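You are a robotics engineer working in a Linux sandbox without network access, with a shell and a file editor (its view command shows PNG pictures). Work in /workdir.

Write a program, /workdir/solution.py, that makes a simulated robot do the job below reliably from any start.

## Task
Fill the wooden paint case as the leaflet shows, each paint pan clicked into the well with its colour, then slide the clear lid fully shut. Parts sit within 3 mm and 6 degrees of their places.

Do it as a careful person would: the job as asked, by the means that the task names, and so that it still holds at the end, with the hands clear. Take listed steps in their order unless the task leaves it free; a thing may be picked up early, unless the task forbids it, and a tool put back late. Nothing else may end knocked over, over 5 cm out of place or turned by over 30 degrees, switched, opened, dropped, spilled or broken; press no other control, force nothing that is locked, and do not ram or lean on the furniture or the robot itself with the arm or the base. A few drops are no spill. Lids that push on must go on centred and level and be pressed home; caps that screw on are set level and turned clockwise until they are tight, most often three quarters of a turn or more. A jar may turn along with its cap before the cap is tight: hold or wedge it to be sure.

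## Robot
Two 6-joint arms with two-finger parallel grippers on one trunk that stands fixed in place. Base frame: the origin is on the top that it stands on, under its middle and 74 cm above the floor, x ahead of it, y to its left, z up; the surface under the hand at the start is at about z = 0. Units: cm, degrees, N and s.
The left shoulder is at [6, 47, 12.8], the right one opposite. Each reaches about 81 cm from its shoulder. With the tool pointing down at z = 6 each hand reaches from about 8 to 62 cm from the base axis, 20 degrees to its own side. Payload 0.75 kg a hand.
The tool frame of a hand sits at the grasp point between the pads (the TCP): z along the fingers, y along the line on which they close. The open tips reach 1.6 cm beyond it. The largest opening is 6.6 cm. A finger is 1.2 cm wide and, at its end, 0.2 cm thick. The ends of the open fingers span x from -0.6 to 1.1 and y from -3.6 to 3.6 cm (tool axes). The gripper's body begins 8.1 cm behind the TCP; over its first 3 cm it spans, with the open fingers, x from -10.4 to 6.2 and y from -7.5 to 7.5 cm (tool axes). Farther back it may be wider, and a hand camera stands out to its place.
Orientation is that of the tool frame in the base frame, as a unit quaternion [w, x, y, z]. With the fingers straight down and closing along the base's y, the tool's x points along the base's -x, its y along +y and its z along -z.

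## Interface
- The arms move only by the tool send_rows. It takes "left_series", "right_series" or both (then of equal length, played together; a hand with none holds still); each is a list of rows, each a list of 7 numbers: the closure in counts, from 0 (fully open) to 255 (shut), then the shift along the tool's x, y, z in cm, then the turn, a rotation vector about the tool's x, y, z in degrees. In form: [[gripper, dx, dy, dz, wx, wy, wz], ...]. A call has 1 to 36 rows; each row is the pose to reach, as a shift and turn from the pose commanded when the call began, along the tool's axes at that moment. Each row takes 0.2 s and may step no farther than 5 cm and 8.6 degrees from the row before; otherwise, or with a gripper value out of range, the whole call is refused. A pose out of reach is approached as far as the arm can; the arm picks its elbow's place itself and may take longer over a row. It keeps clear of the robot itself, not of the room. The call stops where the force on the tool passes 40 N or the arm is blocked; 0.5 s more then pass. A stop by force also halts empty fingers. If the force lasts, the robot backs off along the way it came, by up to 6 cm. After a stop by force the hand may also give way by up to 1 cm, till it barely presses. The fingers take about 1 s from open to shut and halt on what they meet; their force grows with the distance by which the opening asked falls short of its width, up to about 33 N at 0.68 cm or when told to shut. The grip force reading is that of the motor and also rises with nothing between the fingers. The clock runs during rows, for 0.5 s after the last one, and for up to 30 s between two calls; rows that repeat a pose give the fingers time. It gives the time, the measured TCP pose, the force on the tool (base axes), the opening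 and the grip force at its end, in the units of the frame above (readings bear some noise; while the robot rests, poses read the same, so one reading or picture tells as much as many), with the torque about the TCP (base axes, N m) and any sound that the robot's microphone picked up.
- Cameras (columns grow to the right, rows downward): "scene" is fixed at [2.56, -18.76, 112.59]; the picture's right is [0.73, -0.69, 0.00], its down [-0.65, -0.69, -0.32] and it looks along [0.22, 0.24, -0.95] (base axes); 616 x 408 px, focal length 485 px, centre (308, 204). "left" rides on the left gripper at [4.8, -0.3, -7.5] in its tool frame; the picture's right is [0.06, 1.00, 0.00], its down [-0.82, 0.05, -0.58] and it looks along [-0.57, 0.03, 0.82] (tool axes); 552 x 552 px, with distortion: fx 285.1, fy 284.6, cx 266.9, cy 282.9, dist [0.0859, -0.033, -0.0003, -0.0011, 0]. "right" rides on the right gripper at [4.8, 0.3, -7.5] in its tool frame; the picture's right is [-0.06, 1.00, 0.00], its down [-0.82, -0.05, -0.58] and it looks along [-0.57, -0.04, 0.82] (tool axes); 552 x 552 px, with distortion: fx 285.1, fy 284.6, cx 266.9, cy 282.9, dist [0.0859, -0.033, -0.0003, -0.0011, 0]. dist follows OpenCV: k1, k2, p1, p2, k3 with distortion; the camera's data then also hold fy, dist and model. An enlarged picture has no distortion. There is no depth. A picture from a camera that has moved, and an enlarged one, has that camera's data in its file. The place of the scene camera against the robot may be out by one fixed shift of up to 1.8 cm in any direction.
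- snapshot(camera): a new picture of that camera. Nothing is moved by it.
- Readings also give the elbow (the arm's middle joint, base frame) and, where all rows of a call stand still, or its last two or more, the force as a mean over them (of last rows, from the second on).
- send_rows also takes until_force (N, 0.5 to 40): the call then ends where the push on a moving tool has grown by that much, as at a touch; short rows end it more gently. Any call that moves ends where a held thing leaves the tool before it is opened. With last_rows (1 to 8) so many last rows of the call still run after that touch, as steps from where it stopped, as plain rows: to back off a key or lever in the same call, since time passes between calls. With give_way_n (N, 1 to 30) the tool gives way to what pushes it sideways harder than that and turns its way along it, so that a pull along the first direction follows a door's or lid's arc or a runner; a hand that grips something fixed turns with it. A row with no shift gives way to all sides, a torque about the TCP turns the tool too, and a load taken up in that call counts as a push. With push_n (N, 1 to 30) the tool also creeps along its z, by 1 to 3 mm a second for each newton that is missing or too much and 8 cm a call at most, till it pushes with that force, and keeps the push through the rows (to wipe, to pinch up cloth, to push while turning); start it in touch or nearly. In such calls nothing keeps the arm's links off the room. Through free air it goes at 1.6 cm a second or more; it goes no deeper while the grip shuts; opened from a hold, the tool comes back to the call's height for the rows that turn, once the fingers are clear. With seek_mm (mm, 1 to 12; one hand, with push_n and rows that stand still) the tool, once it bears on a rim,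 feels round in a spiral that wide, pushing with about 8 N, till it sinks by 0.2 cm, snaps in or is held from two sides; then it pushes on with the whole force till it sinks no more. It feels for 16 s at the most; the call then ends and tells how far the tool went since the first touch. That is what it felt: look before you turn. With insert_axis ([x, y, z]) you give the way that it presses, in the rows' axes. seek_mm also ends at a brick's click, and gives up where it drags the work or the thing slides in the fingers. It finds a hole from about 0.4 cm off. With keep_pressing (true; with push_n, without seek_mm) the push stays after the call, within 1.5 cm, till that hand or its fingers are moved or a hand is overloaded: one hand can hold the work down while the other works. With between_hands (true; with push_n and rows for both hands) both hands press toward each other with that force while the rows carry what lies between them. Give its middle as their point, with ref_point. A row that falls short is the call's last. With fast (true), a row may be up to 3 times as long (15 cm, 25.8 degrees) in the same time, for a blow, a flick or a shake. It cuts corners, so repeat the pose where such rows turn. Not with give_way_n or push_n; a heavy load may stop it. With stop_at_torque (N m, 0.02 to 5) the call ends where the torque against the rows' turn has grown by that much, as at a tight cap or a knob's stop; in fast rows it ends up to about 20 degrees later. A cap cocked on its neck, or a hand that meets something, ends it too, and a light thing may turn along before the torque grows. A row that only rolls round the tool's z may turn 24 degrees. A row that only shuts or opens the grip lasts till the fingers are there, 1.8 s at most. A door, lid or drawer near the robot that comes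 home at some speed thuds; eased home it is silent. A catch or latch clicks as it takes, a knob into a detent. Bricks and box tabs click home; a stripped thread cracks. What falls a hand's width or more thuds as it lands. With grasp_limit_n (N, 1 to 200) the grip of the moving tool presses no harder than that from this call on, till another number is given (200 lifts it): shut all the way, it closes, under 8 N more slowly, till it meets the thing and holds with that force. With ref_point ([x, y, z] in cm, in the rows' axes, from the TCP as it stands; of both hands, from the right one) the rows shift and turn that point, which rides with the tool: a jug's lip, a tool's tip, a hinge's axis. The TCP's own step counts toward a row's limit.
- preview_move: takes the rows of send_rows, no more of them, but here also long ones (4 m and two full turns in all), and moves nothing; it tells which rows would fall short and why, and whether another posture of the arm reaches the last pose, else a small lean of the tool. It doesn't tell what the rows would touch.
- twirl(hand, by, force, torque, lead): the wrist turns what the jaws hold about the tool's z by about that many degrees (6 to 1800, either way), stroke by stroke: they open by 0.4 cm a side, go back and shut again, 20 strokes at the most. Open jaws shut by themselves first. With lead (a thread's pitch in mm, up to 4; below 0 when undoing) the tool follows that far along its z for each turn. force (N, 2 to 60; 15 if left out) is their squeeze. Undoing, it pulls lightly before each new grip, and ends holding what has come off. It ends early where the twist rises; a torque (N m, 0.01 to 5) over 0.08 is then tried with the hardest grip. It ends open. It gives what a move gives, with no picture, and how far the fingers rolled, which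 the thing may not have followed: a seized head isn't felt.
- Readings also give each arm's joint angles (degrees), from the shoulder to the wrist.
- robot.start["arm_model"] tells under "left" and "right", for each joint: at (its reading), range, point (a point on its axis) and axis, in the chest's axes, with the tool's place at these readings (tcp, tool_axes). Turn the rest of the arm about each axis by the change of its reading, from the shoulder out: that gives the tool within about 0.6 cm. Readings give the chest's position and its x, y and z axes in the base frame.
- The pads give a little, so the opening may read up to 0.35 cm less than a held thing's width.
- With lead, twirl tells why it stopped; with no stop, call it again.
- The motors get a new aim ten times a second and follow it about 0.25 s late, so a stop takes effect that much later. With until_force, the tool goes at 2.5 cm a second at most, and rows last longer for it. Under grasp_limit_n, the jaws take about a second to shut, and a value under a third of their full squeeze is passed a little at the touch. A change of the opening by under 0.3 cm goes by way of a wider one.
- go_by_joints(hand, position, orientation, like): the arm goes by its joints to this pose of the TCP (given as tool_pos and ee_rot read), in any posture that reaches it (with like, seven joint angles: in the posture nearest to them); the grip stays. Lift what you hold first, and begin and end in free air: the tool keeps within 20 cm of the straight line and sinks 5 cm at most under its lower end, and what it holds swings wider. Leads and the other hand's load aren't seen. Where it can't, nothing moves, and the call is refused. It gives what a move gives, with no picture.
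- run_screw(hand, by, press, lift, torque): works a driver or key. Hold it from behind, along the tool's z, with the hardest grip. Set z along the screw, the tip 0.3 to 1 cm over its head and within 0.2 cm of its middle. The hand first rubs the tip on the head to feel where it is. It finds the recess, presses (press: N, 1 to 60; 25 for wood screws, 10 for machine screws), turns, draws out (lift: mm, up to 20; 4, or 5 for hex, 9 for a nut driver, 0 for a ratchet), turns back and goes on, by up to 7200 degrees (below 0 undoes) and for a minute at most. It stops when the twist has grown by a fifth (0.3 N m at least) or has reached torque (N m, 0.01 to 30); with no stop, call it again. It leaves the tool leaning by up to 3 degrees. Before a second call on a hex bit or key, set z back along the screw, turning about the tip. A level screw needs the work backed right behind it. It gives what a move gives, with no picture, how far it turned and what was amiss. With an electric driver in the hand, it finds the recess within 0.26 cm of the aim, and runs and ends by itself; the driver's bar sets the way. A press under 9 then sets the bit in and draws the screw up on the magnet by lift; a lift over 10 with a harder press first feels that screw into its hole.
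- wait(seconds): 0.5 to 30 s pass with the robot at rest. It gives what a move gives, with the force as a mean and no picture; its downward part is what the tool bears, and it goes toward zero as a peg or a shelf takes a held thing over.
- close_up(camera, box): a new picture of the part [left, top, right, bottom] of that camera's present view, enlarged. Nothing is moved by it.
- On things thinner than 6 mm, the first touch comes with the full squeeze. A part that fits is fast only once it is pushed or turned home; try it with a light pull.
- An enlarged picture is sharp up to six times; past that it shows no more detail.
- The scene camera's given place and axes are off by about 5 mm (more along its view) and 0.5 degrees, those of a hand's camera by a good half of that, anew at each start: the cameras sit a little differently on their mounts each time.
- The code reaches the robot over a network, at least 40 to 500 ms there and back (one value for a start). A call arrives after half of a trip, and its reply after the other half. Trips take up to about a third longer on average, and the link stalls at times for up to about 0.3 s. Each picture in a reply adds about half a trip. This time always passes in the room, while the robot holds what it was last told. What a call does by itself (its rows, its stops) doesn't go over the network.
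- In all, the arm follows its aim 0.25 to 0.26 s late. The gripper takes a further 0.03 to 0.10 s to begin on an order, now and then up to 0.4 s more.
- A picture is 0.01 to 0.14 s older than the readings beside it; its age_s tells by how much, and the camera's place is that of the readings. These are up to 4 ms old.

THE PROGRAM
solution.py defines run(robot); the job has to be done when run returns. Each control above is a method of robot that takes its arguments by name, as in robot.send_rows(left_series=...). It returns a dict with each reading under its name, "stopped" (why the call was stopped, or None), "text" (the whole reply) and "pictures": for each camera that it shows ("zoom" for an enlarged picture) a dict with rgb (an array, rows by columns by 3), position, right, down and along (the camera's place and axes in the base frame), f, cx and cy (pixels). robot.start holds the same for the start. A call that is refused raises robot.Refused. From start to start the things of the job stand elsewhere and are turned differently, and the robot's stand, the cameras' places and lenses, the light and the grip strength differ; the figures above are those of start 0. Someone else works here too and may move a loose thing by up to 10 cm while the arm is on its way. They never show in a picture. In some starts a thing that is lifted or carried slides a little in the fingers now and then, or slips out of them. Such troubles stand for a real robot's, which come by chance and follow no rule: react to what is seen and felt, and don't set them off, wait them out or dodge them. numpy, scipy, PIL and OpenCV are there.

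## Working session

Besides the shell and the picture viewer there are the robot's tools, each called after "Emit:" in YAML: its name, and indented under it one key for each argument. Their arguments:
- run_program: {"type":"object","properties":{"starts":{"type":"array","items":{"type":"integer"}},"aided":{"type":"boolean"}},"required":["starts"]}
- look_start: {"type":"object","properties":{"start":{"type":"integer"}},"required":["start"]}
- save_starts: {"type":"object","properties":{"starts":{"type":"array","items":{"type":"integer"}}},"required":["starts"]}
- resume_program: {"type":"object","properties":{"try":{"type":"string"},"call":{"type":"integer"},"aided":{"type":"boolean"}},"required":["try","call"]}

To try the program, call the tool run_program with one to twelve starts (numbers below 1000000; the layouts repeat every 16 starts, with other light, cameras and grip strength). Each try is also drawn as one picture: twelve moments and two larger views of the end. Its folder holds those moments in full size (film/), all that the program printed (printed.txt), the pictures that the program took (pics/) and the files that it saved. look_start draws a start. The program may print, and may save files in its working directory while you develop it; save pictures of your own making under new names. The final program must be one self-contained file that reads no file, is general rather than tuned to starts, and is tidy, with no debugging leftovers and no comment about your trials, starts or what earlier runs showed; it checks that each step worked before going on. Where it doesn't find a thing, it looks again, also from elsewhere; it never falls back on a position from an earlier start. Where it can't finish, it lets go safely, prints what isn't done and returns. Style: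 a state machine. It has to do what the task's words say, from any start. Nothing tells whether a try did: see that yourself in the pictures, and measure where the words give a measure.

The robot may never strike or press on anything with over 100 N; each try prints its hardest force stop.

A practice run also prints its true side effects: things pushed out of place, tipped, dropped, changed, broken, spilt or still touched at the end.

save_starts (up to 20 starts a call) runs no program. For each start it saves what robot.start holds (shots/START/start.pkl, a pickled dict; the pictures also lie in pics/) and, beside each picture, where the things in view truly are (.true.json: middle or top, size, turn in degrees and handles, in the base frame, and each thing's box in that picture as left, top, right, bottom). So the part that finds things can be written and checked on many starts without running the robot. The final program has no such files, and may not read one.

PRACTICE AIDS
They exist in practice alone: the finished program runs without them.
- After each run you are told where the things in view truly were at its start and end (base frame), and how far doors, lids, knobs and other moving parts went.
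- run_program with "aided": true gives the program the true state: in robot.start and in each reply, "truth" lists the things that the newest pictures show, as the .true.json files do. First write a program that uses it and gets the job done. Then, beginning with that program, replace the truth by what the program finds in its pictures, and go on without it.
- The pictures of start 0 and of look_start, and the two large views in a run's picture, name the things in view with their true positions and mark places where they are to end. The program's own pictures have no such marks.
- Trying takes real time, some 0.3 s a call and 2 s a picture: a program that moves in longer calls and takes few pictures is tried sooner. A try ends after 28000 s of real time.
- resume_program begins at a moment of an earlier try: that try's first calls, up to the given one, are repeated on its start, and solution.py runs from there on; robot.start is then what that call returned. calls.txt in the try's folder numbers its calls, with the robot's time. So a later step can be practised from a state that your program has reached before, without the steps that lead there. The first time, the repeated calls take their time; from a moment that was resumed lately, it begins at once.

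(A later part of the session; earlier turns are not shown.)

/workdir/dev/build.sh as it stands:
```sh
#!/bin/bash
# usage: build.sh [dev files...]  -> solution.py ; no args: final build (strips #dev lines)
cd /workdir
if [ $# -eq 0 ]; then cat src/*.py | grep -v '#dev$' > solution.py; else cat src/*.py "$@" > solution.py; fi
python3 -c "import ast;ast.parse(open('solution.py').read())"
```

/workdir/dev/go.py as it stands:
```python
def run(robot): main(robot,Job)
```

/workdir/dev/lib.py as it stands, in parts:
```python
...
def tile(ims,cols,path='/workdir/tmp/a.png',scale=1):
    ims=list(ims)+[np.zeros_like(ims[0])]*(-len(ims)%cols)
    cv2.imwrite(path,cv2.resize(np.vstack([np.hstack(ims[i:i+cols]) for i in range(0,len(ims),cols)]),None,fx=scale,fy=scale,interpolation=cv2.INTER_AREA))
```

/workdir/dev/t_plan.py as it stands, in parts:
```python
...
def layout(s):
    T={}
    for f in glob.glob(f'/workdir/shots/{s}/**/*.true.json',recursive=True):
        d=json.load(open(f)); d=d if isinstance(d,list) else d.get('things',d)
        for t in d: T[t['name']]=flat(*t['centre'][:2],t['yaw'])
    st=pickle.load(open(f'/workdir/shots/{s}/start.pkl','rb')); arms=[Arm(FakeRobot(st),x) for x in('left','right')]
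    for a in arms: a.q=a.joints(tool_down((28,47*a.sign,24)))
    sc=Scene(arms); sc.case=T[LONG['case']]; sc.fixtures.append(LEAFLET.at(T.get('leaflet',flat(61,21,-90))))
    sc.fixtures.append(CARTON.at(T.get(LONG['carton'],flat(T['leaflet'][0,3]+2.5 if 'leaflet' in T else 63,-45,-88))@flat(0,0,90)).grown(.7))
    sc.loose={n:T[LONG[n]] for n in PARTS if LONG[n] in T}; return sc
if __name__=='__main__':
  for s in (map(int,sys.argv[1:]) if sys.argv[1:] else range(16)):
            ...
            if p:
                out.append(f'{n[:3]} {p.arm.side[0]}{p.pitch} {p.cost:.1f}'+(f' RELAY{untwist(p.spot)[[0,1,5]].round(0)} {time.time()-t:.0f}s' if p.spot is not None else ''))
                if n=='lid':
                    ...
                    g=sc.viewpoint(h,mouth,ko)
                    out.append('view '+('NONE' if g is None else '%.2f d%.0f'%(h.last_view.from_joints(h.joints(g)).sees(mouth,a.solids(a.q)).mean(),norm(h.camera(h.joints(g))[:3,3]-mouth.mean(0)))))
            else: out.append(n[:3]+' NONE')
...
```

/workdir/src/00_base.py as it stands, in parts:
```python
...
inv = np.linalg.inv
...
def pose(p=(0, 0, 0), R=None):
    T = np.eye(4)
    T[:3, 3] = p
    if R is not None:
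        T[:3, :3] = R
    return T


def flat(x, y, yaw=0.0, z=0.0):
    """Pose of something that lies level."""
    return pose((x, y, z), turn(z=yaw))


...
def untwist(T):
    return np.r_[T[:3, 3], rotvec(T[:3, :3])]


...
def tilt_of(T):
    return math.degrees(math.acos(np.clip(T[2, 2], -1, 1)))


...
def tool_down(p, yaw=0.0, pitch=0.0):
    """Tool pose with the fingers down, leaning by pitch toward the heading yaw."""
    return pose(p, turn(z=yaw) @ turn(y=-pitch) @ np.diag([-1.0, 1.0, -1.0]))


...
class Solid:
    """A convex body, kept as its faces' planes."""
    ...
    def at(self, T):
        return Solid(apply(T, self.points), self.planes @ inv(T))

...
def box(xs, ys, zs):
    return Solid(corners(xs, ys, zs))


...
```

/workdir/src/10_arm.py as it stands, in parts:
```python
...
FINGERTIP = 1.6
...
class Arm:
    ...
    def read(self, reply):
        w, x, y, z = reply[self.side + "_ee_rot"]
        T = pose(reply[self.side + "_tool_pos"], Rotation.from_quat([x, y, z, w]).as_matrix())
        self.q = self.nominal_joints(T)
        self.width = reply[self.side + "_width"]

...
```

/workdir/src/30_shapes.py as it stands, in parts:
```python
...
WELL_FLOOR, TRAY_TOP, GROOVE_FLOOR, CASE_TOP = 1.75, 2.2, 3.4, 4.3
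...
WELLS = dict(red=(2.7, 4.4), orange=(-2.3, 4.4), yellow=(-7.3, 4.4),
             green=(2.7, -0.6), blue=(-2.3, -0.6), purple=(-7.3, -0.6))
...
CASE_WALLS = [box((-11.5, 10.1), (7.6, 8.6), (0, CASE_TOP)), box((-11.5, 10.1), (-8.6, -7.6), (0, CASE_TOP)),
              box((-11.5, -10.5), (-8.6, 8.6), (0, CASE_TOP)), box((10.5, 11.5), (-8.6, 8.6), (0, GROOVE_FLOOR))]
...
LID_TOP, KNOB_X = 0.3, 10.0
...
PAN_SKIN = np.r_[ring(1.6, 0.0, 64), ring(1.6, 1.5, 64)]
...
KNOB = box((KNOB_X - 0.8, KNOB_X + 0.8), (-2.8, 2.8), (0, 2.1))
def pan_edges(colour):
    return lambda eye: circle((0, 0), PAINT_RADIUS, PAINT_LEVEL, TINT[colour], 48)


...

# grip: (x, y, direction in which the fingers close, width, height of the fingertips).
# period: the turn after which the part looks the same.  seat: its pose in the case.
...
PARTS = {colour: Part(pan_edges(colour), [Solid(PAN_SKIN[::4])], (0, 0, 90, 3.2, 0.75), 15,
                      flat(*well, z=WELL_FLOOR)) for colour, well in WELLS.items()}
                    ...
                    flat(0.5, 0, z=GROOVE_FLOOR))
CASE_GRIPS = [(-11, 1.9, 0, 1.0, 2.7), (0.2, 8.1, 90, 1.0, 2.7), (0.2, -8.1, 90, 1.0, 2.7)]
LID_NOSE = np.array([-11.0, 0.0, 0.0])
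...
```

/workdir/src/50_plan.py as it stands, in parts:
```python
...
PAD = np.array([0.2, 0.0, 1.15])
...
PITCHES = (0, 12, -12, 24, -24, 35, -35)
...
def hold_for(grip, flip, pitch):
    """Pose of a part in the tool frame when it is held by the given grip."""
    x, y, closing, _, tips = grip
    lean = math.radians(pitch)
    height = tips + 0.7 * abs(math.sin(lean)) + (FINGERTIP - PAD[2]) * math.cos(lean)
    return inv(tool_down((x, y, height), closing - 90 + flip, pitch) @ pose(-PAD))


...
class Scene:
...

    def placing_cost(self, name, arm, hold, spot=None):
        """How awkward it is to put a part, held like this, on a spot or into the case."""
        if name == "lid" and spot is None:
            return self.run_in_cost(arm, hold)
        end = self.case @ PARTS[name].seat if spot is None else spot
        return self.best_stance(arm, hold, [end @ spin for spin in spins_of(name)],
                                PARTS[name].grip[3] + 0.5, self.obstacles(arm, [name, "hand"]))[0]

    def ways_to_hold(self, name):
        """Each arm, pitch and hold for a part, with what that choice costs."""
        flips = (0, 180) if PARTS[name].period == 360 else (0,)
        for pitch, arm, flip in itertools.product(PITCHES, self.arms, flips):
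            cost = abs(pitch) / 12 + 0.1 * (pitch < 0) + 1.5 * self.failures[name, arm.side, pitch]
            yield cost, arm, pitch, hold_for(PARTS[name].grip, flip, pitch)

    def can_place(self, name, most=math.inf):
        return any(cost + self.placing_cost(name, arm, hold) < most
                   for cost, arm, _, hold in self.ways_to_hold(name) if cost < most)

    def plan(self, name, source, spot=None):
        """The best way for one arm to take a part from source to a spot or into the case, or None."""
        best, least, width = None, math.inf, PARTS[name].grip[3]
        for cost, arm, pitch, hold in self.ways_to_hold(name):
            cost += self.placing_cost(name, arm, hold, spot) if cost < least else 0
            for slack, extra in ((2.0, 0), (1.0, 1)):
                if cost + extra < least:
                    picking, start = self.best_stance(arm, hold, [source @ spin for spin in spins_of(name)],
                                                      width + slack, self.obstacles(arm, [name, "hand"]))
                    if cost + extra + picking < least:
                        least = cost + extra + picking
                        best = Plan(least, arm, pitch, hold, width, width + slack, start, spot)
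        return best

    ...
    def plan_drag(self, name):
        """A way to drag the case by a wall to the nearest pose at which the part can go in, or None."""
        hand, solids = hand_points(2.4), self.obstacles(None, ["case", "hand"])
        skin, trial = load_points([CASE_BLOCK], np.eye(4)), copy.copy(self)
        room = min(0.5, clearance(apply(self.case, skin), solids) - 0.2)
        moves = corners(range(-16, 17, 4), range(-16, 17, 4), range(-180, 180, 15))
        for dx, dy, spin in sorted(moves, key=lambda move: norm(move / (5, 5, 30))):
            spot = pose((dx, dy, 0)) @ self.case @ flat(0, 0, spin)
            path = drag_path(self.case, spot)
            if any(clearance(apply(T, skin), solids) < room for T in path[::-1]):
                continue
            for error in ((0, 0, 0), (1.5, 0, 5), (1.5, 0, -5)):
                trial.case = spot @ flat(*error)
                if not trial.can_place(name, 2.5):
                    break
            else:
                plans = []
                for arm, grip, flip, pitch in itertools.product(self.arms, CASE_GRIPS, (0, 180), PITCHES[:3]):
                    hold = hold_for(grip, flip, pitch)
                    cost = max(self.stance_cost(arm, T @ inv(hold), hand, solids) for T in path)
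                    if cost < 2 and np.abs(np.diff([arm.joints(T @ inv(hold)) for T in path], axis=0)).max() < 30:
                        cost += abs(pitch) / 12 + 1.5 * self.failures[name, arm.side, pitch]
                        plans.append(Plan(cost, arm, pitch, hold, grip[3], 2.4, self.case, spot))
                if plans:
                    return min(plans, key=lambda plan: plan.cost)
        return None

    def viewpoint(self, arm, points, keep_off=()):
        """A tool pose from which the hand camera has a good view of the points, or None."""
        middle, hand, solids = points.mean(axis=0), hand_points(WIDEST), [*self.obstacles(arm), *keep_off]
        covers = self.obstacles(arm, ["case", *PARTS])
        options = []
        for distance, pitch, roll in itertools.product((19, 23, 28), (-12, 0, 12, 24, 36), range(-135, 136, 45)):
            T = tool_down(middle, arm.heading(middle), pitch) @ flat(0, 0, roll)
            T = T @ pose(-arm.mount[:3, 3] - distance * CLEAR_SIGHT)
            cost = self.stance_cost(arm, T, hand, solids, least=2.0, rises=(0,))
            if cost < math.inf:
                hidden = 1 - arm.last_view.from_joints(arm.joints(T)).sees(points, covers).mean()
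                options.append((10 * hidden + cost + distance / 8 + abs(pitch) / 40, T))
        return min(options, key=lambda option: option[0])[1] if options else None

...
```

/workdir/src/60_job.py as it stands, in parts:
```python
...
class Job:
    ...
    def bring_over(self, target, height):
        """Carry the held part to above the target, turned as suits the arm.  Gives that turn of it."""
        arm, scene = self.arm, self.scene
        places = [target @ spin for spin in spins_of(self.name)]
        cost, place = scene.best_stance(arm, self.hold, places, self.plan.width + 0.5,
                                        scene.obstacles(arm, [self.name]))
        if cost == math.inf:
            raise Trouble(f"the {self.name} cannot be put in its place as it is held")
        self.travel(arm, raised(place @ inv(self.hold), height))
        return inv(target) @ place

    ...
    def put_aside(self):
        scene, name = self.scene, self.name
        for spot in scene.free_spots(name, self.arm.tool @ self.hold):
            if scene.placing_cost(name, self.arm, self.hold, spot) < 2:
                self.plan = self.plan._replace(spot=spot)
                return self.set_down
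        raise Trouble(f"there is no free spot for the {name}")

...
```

```bash
cd /workdir; cat > dev/t_map.py <<'EOF'
exec(open('/workdir/dev/t_plan.py').read().split("if __name__")[0])
def plot(sc,title=''):
    S=5; im=np.full((80*S,130*S,3),255,np.uint8)
    px=lambda P:np.c_[(65-P[:,1])*S,(75-P[:,0])*S].astype(np.int32)
    def poly(s,c): cv2.polylines(im,[cv2.convexHull(px(s.points))],True,c,1)
    for s in sc.fixtures: poly(s,(0,0,0))
    for s in CASE_WALLS[:3]: poly(s.at(sc.case),(0,100,200))
    poly(CASE_WALLS[3].at(sc.case),(0,200,0))
    for n,T in sc.loose.items():
        for s in PARTS[n].solids: poly(s.at(T),(200,0,0))
        cv2.putText(im,n[:3],tuple(map(int,px(T[None,:3,3])[0])),0,.4,(0,0,255))
    cv2.putText(im,title,(5,20),0,.7,(0,0,0)); return im
if __name__=='__main__':
    ims=[]
    for s in map(int,sys.argv[1:]):
        sc=layout(s); ims.append(plot(sc,str(s))); print(s,{n:untwist(T)[[0,1,5]].round(0).tolist() for n,T in sc.loose.items()},untwist(sc.case))
    tile(ims,2)
EOF
python3 dev/t_map.py 0 13 14 2
```

```text
0 {'red': [20.0, 34.0, 61.0], 'orange': [17.0, 41.0, 179.0], 'yellow': [58.0, 33.0, 155.0], 'green': [24.0, 24.0, -110.0], 'blue': [37.0, 39.0, -159.0], 'purple': [16.0, 21.0, -42.0], 'palette': [28.0, 1.0, 92.0], 'eraser': [12.0, -13.0, -67.0], 'brush': [16.0, 4.0, 91.0], 'lid': [34.0, -30.0, 77.0]} [37.6 20.8  0.   0.   0.  89. ]
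13 {'red': [19.0, 31.0, 76.0], 'orange': [31.0, 38.0, -150.0], 'yellow': [22.0, 43.0, -47.0], 'green': [37.0, 32.0, 20.0], 'purple': [22.0, -7.0, 109.0], 'palette': [7.0, -13.0, 99.0], 'eraser': [9.0, -1.0, 98.0], 'brush': [10.0, 13.0, 27.0], 'lid': [30.0, -30.0, 161.0]} [30.8 10.9  0.   0.   0.  -4. ]
14 {'red': [30.0, 21.0, 36.0], 'orange': [17.0, 11.0, 129.0], 'yellow': [7.0, 14.0, -74.0], 'green': [38.0, 30.0, -133.0], 'blue': [38.0, 15.0, 153.0], 'purple': [13.0, -8.0, -143.0], 'palette': [23.0, -37.0, 93.0], 'eraser': [16.0, -24.0, -20.0], 'brush': [19.0, -9.0, -98.0], 'lid': [40.0, -33.0, -91.0]} [ 37.1  -5.6   0.    0.    0.  -75. ]
2 {'red': [24.0, 32.0, -126.0], 'yellow': [39.0, 32.0, 88.0], 'green': [45.0, 25.0, 59.0], 'blue': [19.0, 39.0, -99.0], 'purple': [36.0, 26.0, -110.0], 'palette': [15.0, -16.0, 177.0], 'eraser': [7.0, -12.0, -4.0], 'brush': [16.0, 20.0, -70.0], 'lid': [34.0, -22.0, -95.0]} [34.1  9.2  0.   0.   0.  95. ]
```

View /workdir/tmp/a.png

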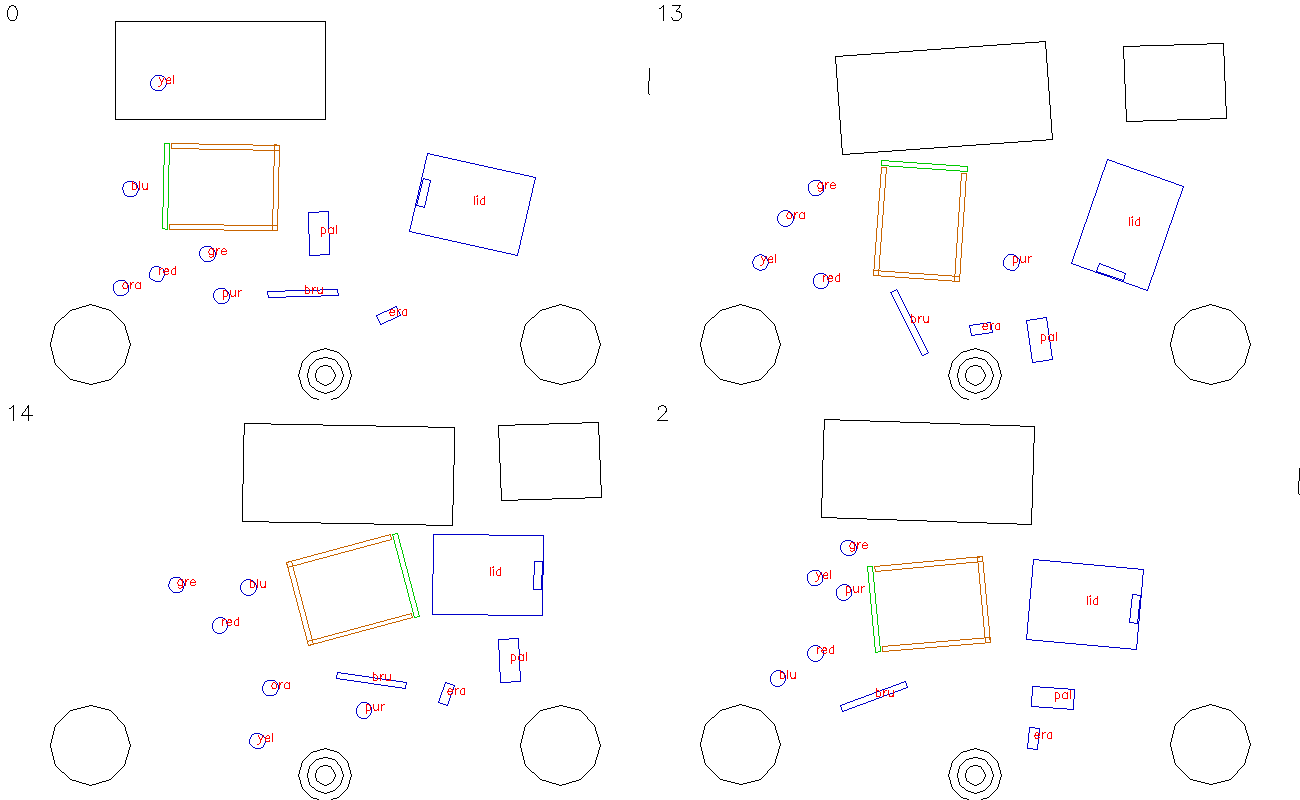

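```bash
cd /workdir; python3 - <<'EOF'
def edit(p,*pairs):
    s=open(p).read()
    for a,b in zip(pairs[::2],pairs[1::2]):
        assert s.count(a)==1,(p,s.count(a),a); s=s.replace(a,b)
    open(p,'w').write(s)
open('dev/ed.py','w').write('''def edit(p,*pairs):
    p='/workdir/src/'+p if '/' not in p else p
    s=open(p).read()
    for a,b in zip(pairs[::2],pairs[1::2]):
        assert s.count(a)==1,(p,s.count(a),a); s=s.replace(a,b)
    open(p,'w').write(s)
''')
s=open('src/30_shapes.py').read()
a=s.index('# grip: (x, y,'); b=s.index('CASE_GRIPS')
s=s[:a]+'''# A grip: its place, the direction in which the fingers close, its width, the fingertips' height.
Grip = namedtuple("Grip", "x y closing width tips")
# period: the turn after which the part looks the same.  seat: its pose in the case.
Part = namedtuple("Part", "edges solids grips period seat")
PARTS = {colour: Part(pan_edges(colour), [Solid(PAN_SKIN[::4])], [Grip(0, 0, 90, 3.2, 0.75)], 15,
                      flat(*well, z=WELL_FLOOR)) for colour, well in WELLS.items()}
PARTS["palette"] = Part(palette_edges, [box((-2, 2), (-4.3, 4.3), (0, 1.5))],
                        [Grip(0, 0, 90, 0.3, 0.6), Grip(0, 0, 0, 4.0, 0.7)], 180, flat(7.7, 1.9, z=WELL_FLOOR))
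PARTS["eraser"] = Part(eraser_edges, [box((-2.1, 2.1), (-1, 1), (0, 1.5))],
                       [Grip(0, 0, 90, 2.0, 0.7), Grip(0, 0, 0, 4.2, 0.7)], 180, flat(7.5, -4.9, z=WELL_FLOOR))
PARTS["brush"] = Part(brush_edges, [box((-7, 7), (-0.6, 0.6), (0, 1.2))],
                      [Grip(1.5, 0, 90, 1.2, 0.28), Grip(-0.8, 0, 90, 1.2, 0.28)], 360, flat(-2.8, -4.9, z=1.9))
PARTS["lid"] = Part(lid_edges, [box((-11, 11), (-8, 8), (0, LID_TOP)), KNOB],
                    [Grip(KNOB_X, 0, 0, 1.6, 0.55)], 360, flat(0.5, 0, z=GROOVE_FLOOR))
'''+s[b:]
s=s.replace("CASE_GRIPS = [(-11, 1.9, 0, 1.0, 2.7), (0.2, 8.1, 90, 1.0, 2.7), (0.2, -8.1, 90, 1.0, 2.7)]","CASE_GRIPS = [Grip(-11, 1.9, 0, 1.0, 2.7), Grip(0.2, 8.1, 90, 1.0, 2.7), Grip(0.2, -8.1, 90, 1.0, 2.7)]")
open('src/30_shapes.py','w').write(s)
edit('src/50_plan.py',
'''    x, y, closing, _, tips = grip
    lean = math.radians(pitch)
    height = tips + 0.7 * abs(math.sin(lean)) + (FINGERTIP - PAD[2]) * math.cos(lean)
    return inv(tool_down((x, y, height), closing - 90 + flip, pitch) @ pose(-PAD))''',
'''    lean = math.radians(pitch)
    height = grip.tips + 0.7 * abs(math.sin(lean)) + (FINGERTIP - PAD[2]) * math.cos(lean)
    return inv(tool_down((grip.x, grip.y, height), grip.closing - 90 + flip, pitch) @ pose(-PAD))''',
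'def placing_cost(self, name, arm, hold, spot=None):','def placing_cost(self, name, arm, hold, width, spot=None):',
'PARTS[name].grip[3] + 0.5,','width + 0.5,',
'''        """Each arm, pitch and hold for a part, with what that choice costs."""
        flips = (0, 180) if PARTS[name].period == 360 else (0,)
        for pitch, arm, flip in itertools.product(PITCHES, self.arms, flips):
            cost = abs(pitch) / 12 + 0.1 * (pitch < 0) + 1.5 * self.failures[name, arm.side, pitch]
            yield cost, arm, pitch, hold_for(PARTS[name].grip, flip, pitch)
''','''        """Each arm, pitch, hold and width for a part, with what that choice costs."""
        grips, flips = PARTS[name].grips, (0, 180) if PARTS[name].period == 360 else (0,)
        for grip, pitch, arm, flip in itertools.product(grips, PITCHES, self.arms, flips):
            cost = abs(pitch) / 12 + 0.1 * (pitch < 0) + 1.5 * grips.index(grip)
            cost += 1.5 * self.failures[name, arm.side, pitch]
            yield cost, arm, pitch, hold_for(grip, flip, pitch), grip.width
''',
'''        return any(cost + self.placing_cost(name, arm, hold) < most
                   for cost, arm, _, hold in self.ways_to_hold(name) if cost < most)''',
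'''        return any(self.placing_cost(name, arm, hold, width) + abs(pitch) / 12 < most
                   for _, arm, pitch, hold, width in self.ways_to_hold(name) if abs(pitch) / 12 < most)''',
'''        best, least, width = None, math.inf, PARTS[name].grip[3]
        for cost, arm, pitch, hold in self.ways_to_hold(name):
            cost += self.placing_cost(name, arm, hold, spot) if cost < least else 0''',
'''        best, least = None, math.inf
        for cost, arm, pitch, hold, width in self.ways_to_hold(name):
            cost += self.placing_cost(name, arm, hold, width, spot) if cost < least else 0''',
'hold, grip[3], 2.4,','hold, grip.width, 2.4,',
'itertools.product((19, 23, 28), (-12, 0, 12, 24, 36), range(-135, 136, 45))','itertools.product((19, 23, 28), range(-12, 61, 12), range(-135, 136, 45))',
)
edit('src/60_job.py','scene.placing_cost(name, self.arm, self.hold, spot)','scene.placing_cost(name, self.arm, self.hold, self.plan.width, spot)')
edit('dev/t_plan.py',"T.get('leaflet',flat(61,21,-90))","T.get('leaflet',flat(72,21,-90))","out.append('view '+(","out.append('view '+('' if g is None else 'p%.0f '%(180-tilt_of(g)))+(","f'{n[:3]} {p.arm.side[0]}{p.pitch} {p.cost:.1f}'","f'{n[:3]} {p.arm.side[0]}{p.pitch} w{p.width} {p.cost:.1f}'")
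EOF
python3 dev/t_plan.py; grep -h leaflet runs/002_start0/*.txt | head
```

```text
0 red l0 w3.2 0.1 | ora l-24 w3.2 2.1 | yel l-12 w3.2 2.5 | gre l0 w3.2 0.0 | blu l0 w3.2 0.0 | pur l0 w3.2 0.3 | pal l0 w0.3 0.3 | era l12 w2.0 3.4 | bru l0 w1.2 0.2 | lid r0 w1.6 0.5 RELAY[24. -4.  0.] 0s | view p48 1.00 d28 1.4
1 red l0 w3.2 0.7 | ora l0 w3.2 0.3 | yel l0 w3.2 1.7 | gre l12 w3.2 1.4 | blu r0 w3.2 1.1 | pur l0 w3.2 0.4 | pal r-35 w0.3 3.5 | era r0 w2.0 2.5 | bru r0 w1.2 0.4 | DRAG l0 [0. 8.] [ 28.  -1. -65.] 0.2 1s | lid r0 w1.6 0.3 | view p36 1.00 d23 2.2
2 red l0 w3.2 0.2 | yel l0 w3.2 1.7 | gre l0 w3.2 0.1 | blu l-12 w3.2 1.1 | pur l0 w3.2 0.3 | pal r-35 w0.3 5.3 | era r0 w2.0 0.7 RELAY[20.  0.  0.] 0s | bru l0 w1.2 0.5 | lid r0 w1.6 0.6 RELAY[ 24. -16. 135.] 0s | view p36 1.00 d28 1.4
3 red l0 w3.2 0.8 | ora l0 w3.2 0.3 | gre l0 w3.2 0.1 | blu l-12 w3.2 1.4 | pur l0 w3.2 0.3 | pal r0 w0.3 0.3 | era r0 w2.0 1.6 | bru l0 w1.2 0.8 | lid r0 w1.6 0.6 | view p24 0.92 d19 1.0
4 red l12 w3.2 1.3 | ora l0 w3.2 0.3 | yel l0 w3.2 1.6 | gre l0 w3.2 0.1 | blu l0 w3.2 0.0 | pur l0 w3.2 0.3 | pal r0 w0.3 0.4 | era r0 w2.0 1.7 | bru r12 w1.2 1.7 | lid r0 w1.6 0.5 | view p24 0.92 d19 0.9
5 red l12 w3.2 1.3 | ora l0 w3.2 0.3 | yel l0 w3.2 1.6 | gre l0 w3.2 0.2 | pur l0 w3.2 0.3 | pal r0 w0.3 0.1 | era r0 w2.0 1.6 | bru l0 w1.2 2.1 | lid r0 w1.6 0.6 | view p24 0.92 d19 0.8
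6 red l12 w3.2 1.1 | ora l0 w3.2 0.5 | yel l0 w3.2 1.6 | gre l0 w3.2 0.1 | blu l0 w3.2 0.0 | pur l0 w3.2 0.3 | pal r0 w0.3 0.6 | era r0 w2.0 1.5 | bru r12 w1.2 3.0 | lid r0 w1.6 0.3 | view p24 1.00 d23 0.8
7 red l0 w3.2 0.2 | ora l0 w3.2 0.8 | yel l0 w3.2 1.9 | gre l0 w3.2 0.1 | blu r12 w3.2 1.2 | pur l0 w3.2 0.3 | pal r0 w0.3 0.4 | era r24 w2.0 5.6 | bru l12 w1.2 1.8 | lid r0 w1.6 0.3 | view p24 0.92 d23 1.1
8 red l0 w3.2 1.3 | ora l0 w3.2 0.4 | yel l0 w3.2 1.7 | gre l0 w3.2 0.3 | blu l0 w3.2 0.1 | pur l0 w3.2 0.2 | pal r0 w0.3 0.6 | era r0 w2.0 1.8 | bru l-12 w1.2 2.1 | lid r0 w1.6 0.6 | view p36 0.92 d19 0.9
9 red l12 w3.2 1.4 | ora l12 w3.2 1.1 | yel l0 w3.2 1.6 | gre l0 w3.2 0.8 | blu l0 w3.2 0.0 | pur l0 w3.2 0.3 | pal r0 w0.3 0.1 | era r0 w2.0 1.5 | bru l0 w1.2 0.5 | lid r0 w1.6 0.5 | view p24 1.00 d23 0.9
10 red l12 w3.2 2.0 | ora l12 w3.2 1.1 | yel l0 w3.2 1.6 | gre l12 w3.2 1.0 | blu l0 w3.2 0.0 | pur l0 w3.2 0.3 | pal r0 w0.3 2.3 | era r0 w2.0 1.5 | bru l0 w1.2 0.2 | lid r0 w1.6 0.3 | view p24 0.92 d19 1.1
11 red l12 w3.2 1.3 | ora l0 w3.2 1.2 | yel l0 w3.2 1.6 | gre l0 w3.2 0.1 | blu l0 w3.2 0.0 | pur l0 w3.2 0.3 | pal r0 w0.3 1.0 | bru l0 w1.2 0.5 | lid r0 w1.6 0.4 | view p24 0.92 d19 0.9
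12 red l12 w3.2 1.2 | ora l0 w3.2 0.3 | yel l0 w3.2 1.6 | gre l0 w3.2 0.1 | blu l-12 w3.2 2.4 | pur l0 w3.2 0.3 | pal r0 w0.3 0.6 | era r0 w2.0 1.6 | bru r12 w1.2 4.5 | lid r12 w1.6 1.3 | view p24 0.92 d19 1.3
13 red l0 w3.2 0.1 | ora l0 w3.2 0.3 | yel l0 w3.2 1.6 | gre l0 w3.2 0.0 | pur l12 w3.2 1.3 | pal l12 w0.3 4.4 | era l-24 w4.2 7.2 | bru l0 w1.2 0.5 | DRAG l0 [0. 8.] [ 27.  11. -79.] 0.2 1s | lid r0 w1.6 0.6 | view p24 1.00 d28 2.2
14 red l35 w3.2 3.4 | ora r12 w3.2 1.3 | yel l12 w3.2 2.5 | gre l24 w3.2 2.7 | blu l12 w3.2 1.3 | pur l0 w3.2 0.9 | pal r0 w0.3 0.4 | era r0 w2.0 1.8 | bru r0 w1.2 0.2 | DRAG r0 [ 0. -8.] [ 37.  -6. -90.] 0.2 0s | lid r12 w1.6 1.2 | view p36 0.92 d19 1.5
15 red l12 w3.2 1.1 | ora l0 w3.2 0.3 | yel l0 w3.2 1.6 | gre l0 w3.2 0.0 | blu l0 w3.2 0.1 | pur l0 w3.2 0.3 | pal r0 w0.3 0.2 | era l24 w2.0 5.1 | bru l0 w1.2 0.4 | lid r0 w1.6 0.3 | view p24 0.92 d19 1.0
```

```bash
cd /workdir; dev/build.sh dev/spy.py dev/go.py
```

```text
(no output)
```

Emit:
run_program:
  starts: [1,0,7,13,14,12]
  aided: true

```text
start 1: the program ran to its end; ended at 931 s after 662 calls; force stops 0; side effects: none; picture: runs/016_start1/film.png
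truly, at the start (base frame, cm): wooden paint case middle [36.3, -0.8, 2.2], turned -5.0 degrees; mixing palette middle [11.4, -22.6, 0.8], turned 45.0 degrees; paint brush middle [17.8, 6.7, 0.6], turned -95.0 degrees; eraser middle [18.8, -9.4, 0.8], turned 165.0 degrees; clear sliding lid middle [34.9, -31.1, 1.1], turned -137.0 degrees; yellow paint pan middle [34.1, 19.9, 0.8], turned 162.0 degrees; orange paint pan middle [31.5, 26.3, 0.8], turned -87.0 degrees; red paint pan middle [25.4, 14.4, 0.8], turned -68.0 degrees; purple paint pan middle [42.0, 37.2, 0.8], turned -133.0 degrees; blue paint pan middle [11.1, 0.8, 0.8], turned -8.0 degrees; green paint pan middle [16.2, 17.7, 0.8], turned -113.0 degrees; leaflet middle [60.8, 2.5, 13.3], turned -92.0 degrees
truly, at the end (base frame, cm): wooden paint case middle [34.8, 2.3, 2.2], turned -73.0 degrees; mixing palette middle [39.0, -4.4, 2.5], turned 107.0 degrees; paint brush middle [29.4, 3.4, 2.5], turned -73.0 degrees; eraser middle [32.6, -6.2, 2.7], turned 108.0 degrees; clear sliding lid middle [39.3, -28.1, 1.1], turned -45.0 degrees; yellow paint pan middle [36.8, 10.6, 2.5], turned 78.0 degrees; orange paint pan middle [38.3, 5.8, 2.5], turned 146.0 degrees; red paint pan middle [39.8, 1.0, 2.5], turned -161.0 degrees; purple paint pan middle [32.0, 9.1, 2.5], turned 148.0 degrees; blue paint pan middle [33.5, 4.3, 2.6], turned -25.0 degrees; green paint pan middle [35.0, -0.5, 2.5], turned 176.0 degrees; taped stock carton middle [63.5, -45.0, 6.5], turned -88.0 degrees
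 [3.4, 5.7] case [34.8, 2.3, 2.2] -73.0 0
907/645 watch case (array([-0.01, -0.  , -0.1 ,  0.02,  0.13,  0.01]), np.float64(0.98), 221) lid [-0.01 -0.04  0.05 -0.11  1.05  0.17] 0.87 329
907/645    nose [10.92  0.04  3.21] knob [31.91  0.05  3.75] [ 0.   -1.47  0.04]
907/646    truth lid [21.1   0.19  4.6 ] yaw 1.0 tilt 1 [3.4, 5.8] case [34.8, 2.3, 2.2] -73.0 0
Trouble: the lid's nose does not lie on the ledge.
907/646 STATE give_up lid
910/648 held [-0.02  0.3  -0.17  0.64 -0.31 -0.04] 0.93 78
913/649    lower [-0.09 -0.01  0.74 -0.17 -0.02  0.12] -1.1
914/650    lower [-0.18 -0.11  0.36 -0.41  0.5   0.23] -2.4
914/651    lower [ 0.17 -0.04  0.18  0.09 -0.17  0.08] 0.0
915/652    lower [ 0.19 -0.04  0.18  0.05 -0.06  0.09] 1.6
916/653    lower [ 0.18 -0.05  0.18 -0.04  0.15  0.21] 3.0
917/654    lower [ 0.19 -0.05  0.14 -0.38  0.14  0.09] 5.6
920/657    truth lid [29.89 -4.58  1.1 ] yaw 28.0 tilt 0 [0.0, 2.1] case [34.8, 2.3, 2.2] -73.0 0
920/657 STATE finish lid
Not in place: lid.

start 0: the program ran to its end; ended at 634 s after 456 calls; force stops 0; side effects: none; picture: runs/016_start0/film.png
truly, at the start (base frame, cm): wooden paint case middle [37.6, 20.8, 2.2], turned 89.0 degrees; mixing palette middle [28.3, 1.2, 0.8], turned 92.0 degrees; paint brush middle [16.3, 4.4, 0.6], turned 91.0 degrees; eraser middle [11.9, -12.7, 0.8], turned -67.0 degrees; clear sliding lid middle [34.1, -29.5, 1.1], turned 77.0 degrees; yellow paint pan middle [58.4, 33.3, 0.8], turned 155.0 degrees; orange paint pan middle [17.4, 40.8, 0.8], turned 179.0 degrees; red paint pan middle [20.2, 33.6, 0.8], turned 61.0 degrees; purple paint pan middle [15.8, 20.7, 0.8], turned -42.0 degrees; blue paint pan middle [37.2, 38.9, 0.8], turned -159.0 degrees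; green paint pan middle [24.2, 23.5, 0.8], turned -110.0 degrees; taped stock carton middle [63.5, -40.0, 6.5], turned -88.0 degrees; taped stock carton middle [63.5, -75.0, 5.5], turned -92.0 degrees
truly, at the end (base frame, cm): wooden paint case middle [38.2, 20.6, 2.2], turned 90.0 degrees; mixing palette middle [36.3, 28.3, 2.5], turned 90.0 degrees; paint brush middle [43.1, 17.7, 2.5], turned 90.0 degrees; eraser middle [43.2, 28.0, 2.5], turned -91.0 degrees; clear sliding lid middle [38.2, 21.0, 4.5], turned 90.0 degrees; yellow paint pan middle [33.7, 13.3, 2.5], turned 167.0 degrees; orange paint pan middle [33.8, 18.3, 2.5], turned 170.0 degrees; red paint pan middle [33.8, 23.3, 2.5], turned 58.0 degrees; purple paint pan middle [38.7, 13.3, 2.5], turned -71.0 degrees; blue paint pan middle [38.8, 18.3, 2.6], turned 94.0 degrees; green paint pan middle [38.8, 23.3, 2.5], turned -109.0 degrees; taped stock carton middle [63.5, -40.0, 6.5], turned -88.0 degrees
 lid
623/448    truth lid [-0.1  0.   4.5] yaw 0.0 tilt 0 [3.4, 5.5] case [38.2, 20.6, 2.2] 90.0 0
626/450 STATE check_lid lid
626/450 STATE inspect lid
628/452 case (array([ 0.36, -0.16, -0.02, -0.03,  0.1 , -0.2 ]), np.float64(0.92), 468)
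628/452 seated red [ 0.01  0.01  0.02 -0.05  0.01 -0.  ] 1.0 48
628/452 seated orange [ 0.02  0.01  0.02 -0.01 -0.02 -0.  ] 1.0 48
628/452 seated yellow [ 0.03  0.02  0.02  0.1  -0.01  0.  ] 0.96 46
628/452 seated green [ 0.03  0.06  0.01 -0.07 -0.05 -0.  ] 0.85 41
628/452 seated blue [ 0.01  0.02  0.    0.08 -0.09 -0.  ] 1.0 48
628/452 seated purple [ 0.03  0.03 -0.04  0.33 -0.44 -0.  ] 1.0 48
628/452 seated palette [-0.02  0.09 -0.02 -0.24  0.16  0.05] 0.88 148
628/452 seated eraser [-0.04 -0.02 -0.01  0.01 -0.06 -0.31] 0.97 38
628/452 seated brush [ 0.15 -0.04 -0.01  0.01  0.02  0.14] 0.77 65
628/452 seated lid [-0.04 -0.15 -0.14 -0.08 -0.29  0.02] 1.0 431
628/452 STATE choose lid
628/452 STATE finish lid
The case is filled and its lid is shut.

start 7: the program ran to its end; ended at 476 s after 350 calls; force stops 0; side effects: none; picture: runs/016_start7/film.png
truly, at the start (base frame, cm): wooden paint case middle [24.0, 4.0, 2.2], turned -90.0 degrees; mixing palette middle [-1.0, -22.0, 0.8], turned 11.0 degrees; paint brush middle [8.4, -10.8, 0.6], turned -78.0 degrees; eraser middle [1.5, -31.7, 0.8], turned -7.0 degrees; clear sliding lid middle [25.3, -25.3, 1.1], turned -83.0 degrees; yellow paint pan middle [11.6, 2.7, 0.8], turned 32.0 degrees; orange paint pan middle [37.3, 15.1, 0.8], turned -83.0 degrees; red paint pan middle [28.6, 32.0, 0.8], turned 147.0 degrees; purple paint pan middle [34.1, 22.4, 0.8], turned -63.0 degrees; blue paint pan middle [37.1, -4.8, 0.8], turned 93.0 degrees; green paint pan middle [19.5, 22.8, 0.8], turned 103.0 degrees; leaflet middle [51.3, 3.8, 13.3], turned -89.0 degrees; taped stock carton middle [53.5, -45.0, 6.5], turned -88.0 degrees
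truly, at the end (base frame, cm): wooden paint case middle [23.7, 3.6, 2.2], turned -89.0 degrees; mixing palette middle [25.7, -4.2, 2.5], turned -89.0 degrees; paint brush middle [18.9, 6.2, 2.5], turned -89.0 degrees; eraser middle [18.8, -4.0, 2.5], turned -89.0 degrees; clear sliding lid middle [23.8, 3.1, 4.5], turned -89.0 degrees; yellow paint pan middle [28.1, 10.9, 2.5], turned -47.0 degrees; orange paint pan middle [28.1, 5.9, 2.5], turned 92.0 degrees; red paint pan middle [28.2, 0.9, 2.5], turned 160.0 degrees; purple paint pan middle [23.1, 10.9, 2.5], turned -98.0 degrees; blue paint pan middle [23.1, 5.9, 2.6], turned 168.0 degrees; green paint pan middle [23.2, 0.9, 2.5], turned 119.0 degrees; taped stock carton middle [53.5, -45.0, 6.5], turned -88.0 degrees
d
463/342    truth lid [-0.1   0.09  4.5 ] yaw 0.0 tilt 0 [3.4, 5.5] case [23.7, 3.5, 2.2] -89.0 0
466/344 STATE check_lid lid
466/344 STATE inspect lid
468/346 case (array([ 0.02,  0.06, -0.02, -0.09,  0.06,  0.15]), np.float64(0.79), 351)
468/346 seated red [ 0.01 -0.02 -0.04 -0.45 -0.16  0.  ] 1.0 48
468/346 seated orange [ 0.02 -0.01 -0.05 -0.46 -0.35  0.  ] 1.0 48
468/346 seated yellow [ 0.01 -0.01 -0.04 -0.32 -0.36 -0.  ] 0.96 46
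468/346 seated green [ 0.03 -0.02  0.02  0.03  0.02 -0.  ] 0.77 37
468/346 seated blue [-0.02  0.03  0.   -0.09 -0.18 -0.  ] 1.0 48
468/346 seated purple [ 0.02 -0.01 -0.06 -0.32 -0.75 -0.  ] 1.0 48
468/346 seated palette [ 0.05 -0.09 -0.09  0.45  0.22  0.06] 0.92 176
468/346 seated eraser [-0.02 -0.08 -0.04 -0.03  0.04 -0.04] 1.0 36
468/346 seated brush [ 0.09  0.05 -0.17 -0.17 -0.33  0.05] 0.85 75
468/346 seated lid [-0.06  0.11 -0.11  0.02  0.11  0.08] 0.99 377
468/346 STATE choose lid
468/346 STATE finish lid
The case is filled and its lid is shut.

start 13: the program ran to its end; ended at 1773 s after 996 calls; force stops 0; side effects: none; picture: runs/016_start13/film.png
truly, at the start (base frame, cm): wooden paint case middle [30.8, 10.9, 2.2], turned -4.0 degrees; mixing palette middle [7.0, -12.9, 0.8], turned 99.0 degrees; paint brush middle [10.5, 13.1, 0.6], turned 27.0 degrees; eraser middle [9.2, -1.2, 0.8], turned 98.0 degrees; clear sliding lid middle [30.0, -30.5, 1.1], turned 161.0 degrees; yellow paint pan middle [22.5, 42.9, 0.8], turned -47.0 degrees; orange paint pan middle [31.3, 37.9, 0.8], turned -150.0 degrees; red paint pan middle [18.8, 30.8, 0.8], turned 76.0 degrees; purple paint pan middle [22.5, -7.3, 0.8], turned 109.0 degrees; green paint pan middle [37.4, 31.8, 0.8], turned 20.0 degrees; leaflet middle [55.5, 6.2, 13.3], turned -86.0 degrees; taped stock carton middle [58.5, -40.0, 6.5], turned -88.0 degrees
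truly, at the end (base frame, cm): wooden paint case middle [26.4, 7.5, 2.2], turned -67.0 degrees; mixing palette middle [31.2, 1.1, 2.5], turned -67.0 degrees; clear sliding lid middle [26.7, 7.1, 4.5], turned -67.0 degrees; yellow paint pan middle [27.7, 15.9, 2.5], turned 174.0 degrees; orange paint pan middle [29.6, 11.3, 2.5], turned 90.0 degrees; red paint pan middle [31.5, 6.7, 2.5], turned -18.0 degrees; purple paint pan middle [23.0, 14.0, 2.5], turned 118.0 degrees; blue paint pan middle [25.0, 9.3, 2.6], turned -14.0 degrees; green paint pan middle [26.9, 4.8, 2.5], turned -74.0 degrees; taped stock carton middle [58.5, -40.0, 6.5], turned -88.0 degrees; taped stock carton middle [58.5, -75.0, 5.5], turned -92.0 degrees
np.float64(0.68), 79)
1714/965 case None
1717/967 case None
1726/969    >> ["right hand out of reach, approached as far as the arm can: row 12 (row 12: the arm would meet the robot's body; short by 0.4 cm and 0.0 degrees)"]
1726/969 no view right 46 95 20 12 0
1730/971 case (array([ 0.32, -0.02, -0.07, -0.11, -0.2 , -0.74]), np.float64(0.82), 420)
1734/973 case None
1737/975 case None
1746/978 case None
1748/980 case (array([-0.12,  0.16,  0.04,  0.18,  0.05,  0.22]), np.float64(0.84), 129)
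1751/982 case (array([ 0.  , -0.06, -0.05,  0.08, -0.18, -0.23]), np.float64(0.7), 411)
1754/984 case (array([ 0.11,  0.01, -0.14, -0.03, -0.33,  0.19]), np.float64(0.66), 380)
1759/986 case (array([-0.19,  0.05, -0.  , -0.15, -0.09, -0.41]), np.float64(0.84), 150)
1761/988 case (array([0.03, 0.04, 0.1 , 0.16, 0.07, 0.32]), np.float64(0.75), 460)
1764/990 case None
1766/992 case None
Trouble: the brush is not to be seen.
1766/992 STATE give_up brush
1766/992 STATE finish brush
Not in place: brush.

start 14: the program ran to its end; ended at 511 s after 336 calls; force stops 0; side effects: none; picture: runs/016_start14/film.png
truly, at the start (base frame, cm): wooden paint case middle [37.1, -5.6, 2.2], turned -75.0 degrees; mixing palette middle [22.9, -36.9, 0.8], turned 93.0 degrees; paint brush middle [18.9, -9.3, 0.6], turned -98.0 degrees; eraser middle [16.2, -24.3, 0.8], turned -20.0 degrees; clear sliding lid middle [40.0, -32.6, 1.1], turned -91.0 degrees; yellow paint pan middle [6.8, 13.5, 0.8], turned -74.0 degrees; orange paint pan middle [17.4, 10.9, 0.8], turned 129.0 degrees; red paint pan middle [29.9, 21.0, 0.8], turned 36.0 degrees; purple paint pan middle [12.9, -7.8, 0.8], turned -143.0 degrees; blue paint pan middle [37.5, 15.3, 0.8], turned 153.0 degrees; green paint pan middle [38.0, 29.7, 0.8], turned -133.0 degrees; leaflet middle [60.2, -4.7, 13.3], turned -91.0 degrees
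truly, at the end (base frame, cm): wooden paint case middle [36.5, -6.1, 2.2], turned -74.0 degrees; mixing palette middle [40.4, -13.0, 2.5], turned 106.0 degrees; paint brush middle [31.0, -4.7, 2.5], turned -74.0 degrees; eraser middle [33.8, -14.7, 2.5], turned -74.0 degrees; clear sliding lid middle [36.7, -6.5, 4.5], turned -74.0 degrees; yellow paint pan middle [38.8, 2.2, 2.5], turned 14.0 degrees; orange paint pan middle [40.1, -2.7, 2.5], turned 62.0 degrees; red paint pan middle [41.5, -7.5, 2.5], turned -8.0 degrees; purple paint pan middle [34.0, 0.8, 2.5], turned -119.0 degrees; blue paint pan middle [35.3, -4.0, 2.6], turned 133.0 degrees; green paint pan middle [36.7, -8.8, 2.5], turned 144.0 degrees; taped stock carton middle [63.5, -55.0, 6.5], turned -88.0 degrees
id
498/328    truth lid [-0.06  0.08  4.5 ] yaw 0.0 tilt 0 [3.4, 5.5] case [36.5, -6.1, 2.2] -74.0 0
502/330 STATE check_lid lid
502/330 STATE inspect lid
504/332 case (array([ 0.22,  0.07, -0.05,  0.01, -0.02, -0.01]), np.float64(0.9), 457)
504/332 seated red [-0.01 -0.03 -0.03 -0.44  0.01 -0.  ] 1.0 48
504/332 seated orange [ 0.01 -0.03 -0.01 -0.26 -0.13  0.  ] 1.0 48
504/332 seated yellow [ 0.03 -0.04 -0.   -0.16 -0.09 -0.  ] 0.92 44
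504/332 seated green [ 0.01 -0.02  0.04  0.18  0.01 -0.  ] 1.0 48
504/332 seated blue [ 0.01 -0.    0.03  0.15  0.08 -0.  ] 1.0 48
504/332 seated purple [ 0.02 -0.02 -0.02 -0.22 -0.29  0.  ] 1.0 48
504/332 seated palette [ 0.   -0.02 -0.06 -0.27  0.06  0.61] 0.92 154
504/332 seated eraser [ 0.05 -0.06 -0.03  0.04  0.09  0.37] 0.92 36
504/332 seated brush [ 0.2  -0.09 -0.02  0.01  0.07 -0.23] 0.8 69
504/332 seated lid [-0.05  0.14 -0.13  0.09 -0.29 -0.02] 0.97 426
504/332 STATE choose lid
504/332 STATE finish lid
The case is filled and its lid is shut.

start 12: the program ran to its end; ended at 596 s after 291 calls; force stops 0; side effects: none; picture: runs/016_start12/film.png
truly, at the start (base frame, cm): wooden paint case middle [34.0, 4.0, 2.2], turned -90.0 degrees; mixing palette middle [4.8, -14.8, 0.8], turned 141.0 degrees; paint brush middle [23.0, -6.0, 0.6], turned -91.0 degrees; eraser middle [17.3, -7.3, 0.8], turned 34.0 degrees; clear sliding lid middle [40.8, -25.5, 1.1], turned -87.0 degrees; yellow paint pan middle [31.4, 32.7, 0.8], turned -44.0 degrees; orange paint pan middle [13.2, 9.2, 0.8], turned -142.0 degrees; red paint pan middle [30.8, 25.8, 0.8], turned -38.0 degrees; purple paint pan middle [17.6, 3.5, 0.8], turned 100.0 degrees; blue paint pan middle [46.6, 4.2, 0.8], turned -146.0 degrees; green paint pan middle [22.4, 21.3, 0.8], turned 124.0 degrees; leaflet middle [61.2, 5.2, 13.3], turned -91.0 degrees
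truly, at the end (base frame, cm): wooden paint case middle [33.7, 3.8, 2.2], turned -91.0 degrees; mixing palette middle [35.5, -4.0, 2.5], turned -91.0 degrees; paint brush middle [23.0, -6.0, 0.6], turned -91.0 degrees; eraser middle [28.8, -3.6, 2.7], turned 89.0 degrees; clear sliding lid middle [40.8, -25.5, 1.1], turned -87.0 degrees; yellow paint pan middle [38.2, 11.1, 2.5], turned -114.0 degrees; orange paint pan middle [38.1, 6.1, 2.5], turned -77.0 degrees; red paint pan middle [38.1, 1.1, 2.5], turned -34.0 degrees; purple paint pan middle [33.2, 11.1, 2.5], turned 101.0 degrees; blue paint pan middle [33.1, 6.1, 2.5], turned -66.0 degrees; green paint pan middle [33.1, 1.1, 2.5], turned 133.0 degrees; taped stock carton middle [63.5, -45.0, 6.5], turned -88.0 degrees
1.0 60
412/269 STATE choose eraser
412/269 STATE approach brush
Trouble: no hand can take the brush to its place.
412/269 STATE recover brush
438/272 STATE choose brush
438/272 STATE approach brush
Trouble: no hand can take the brush to its place.
438/272 STATE recover brush
464/275 STATE choose brush
464/275 STATE approach brush
Trouble: no hand can take the brush to its place.
464/275 STATE recover brush
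490/278 STATE choose brush
490/278 STATE approach brush
Trouble: no hand can take the brush to its place.
490/278 STATE recover brush
515/281 STATE choose brush
515/281 STATE approach brush
Trouble: no hand can take the brush to its place.
515/281 STATE recover brush
541/284 STATE choose brush
541/284 STATE approach brush
Trouble: no hand can take the brush to its place.
541/284 STATE recover brush
567/287 STATE choose brush
567/287 STATE approach brush
Trouble: no hand can take the brush to its place.
567/287 STATE give_up brush
567/287 STATE finish brush
Not in place: brush, lid.
```

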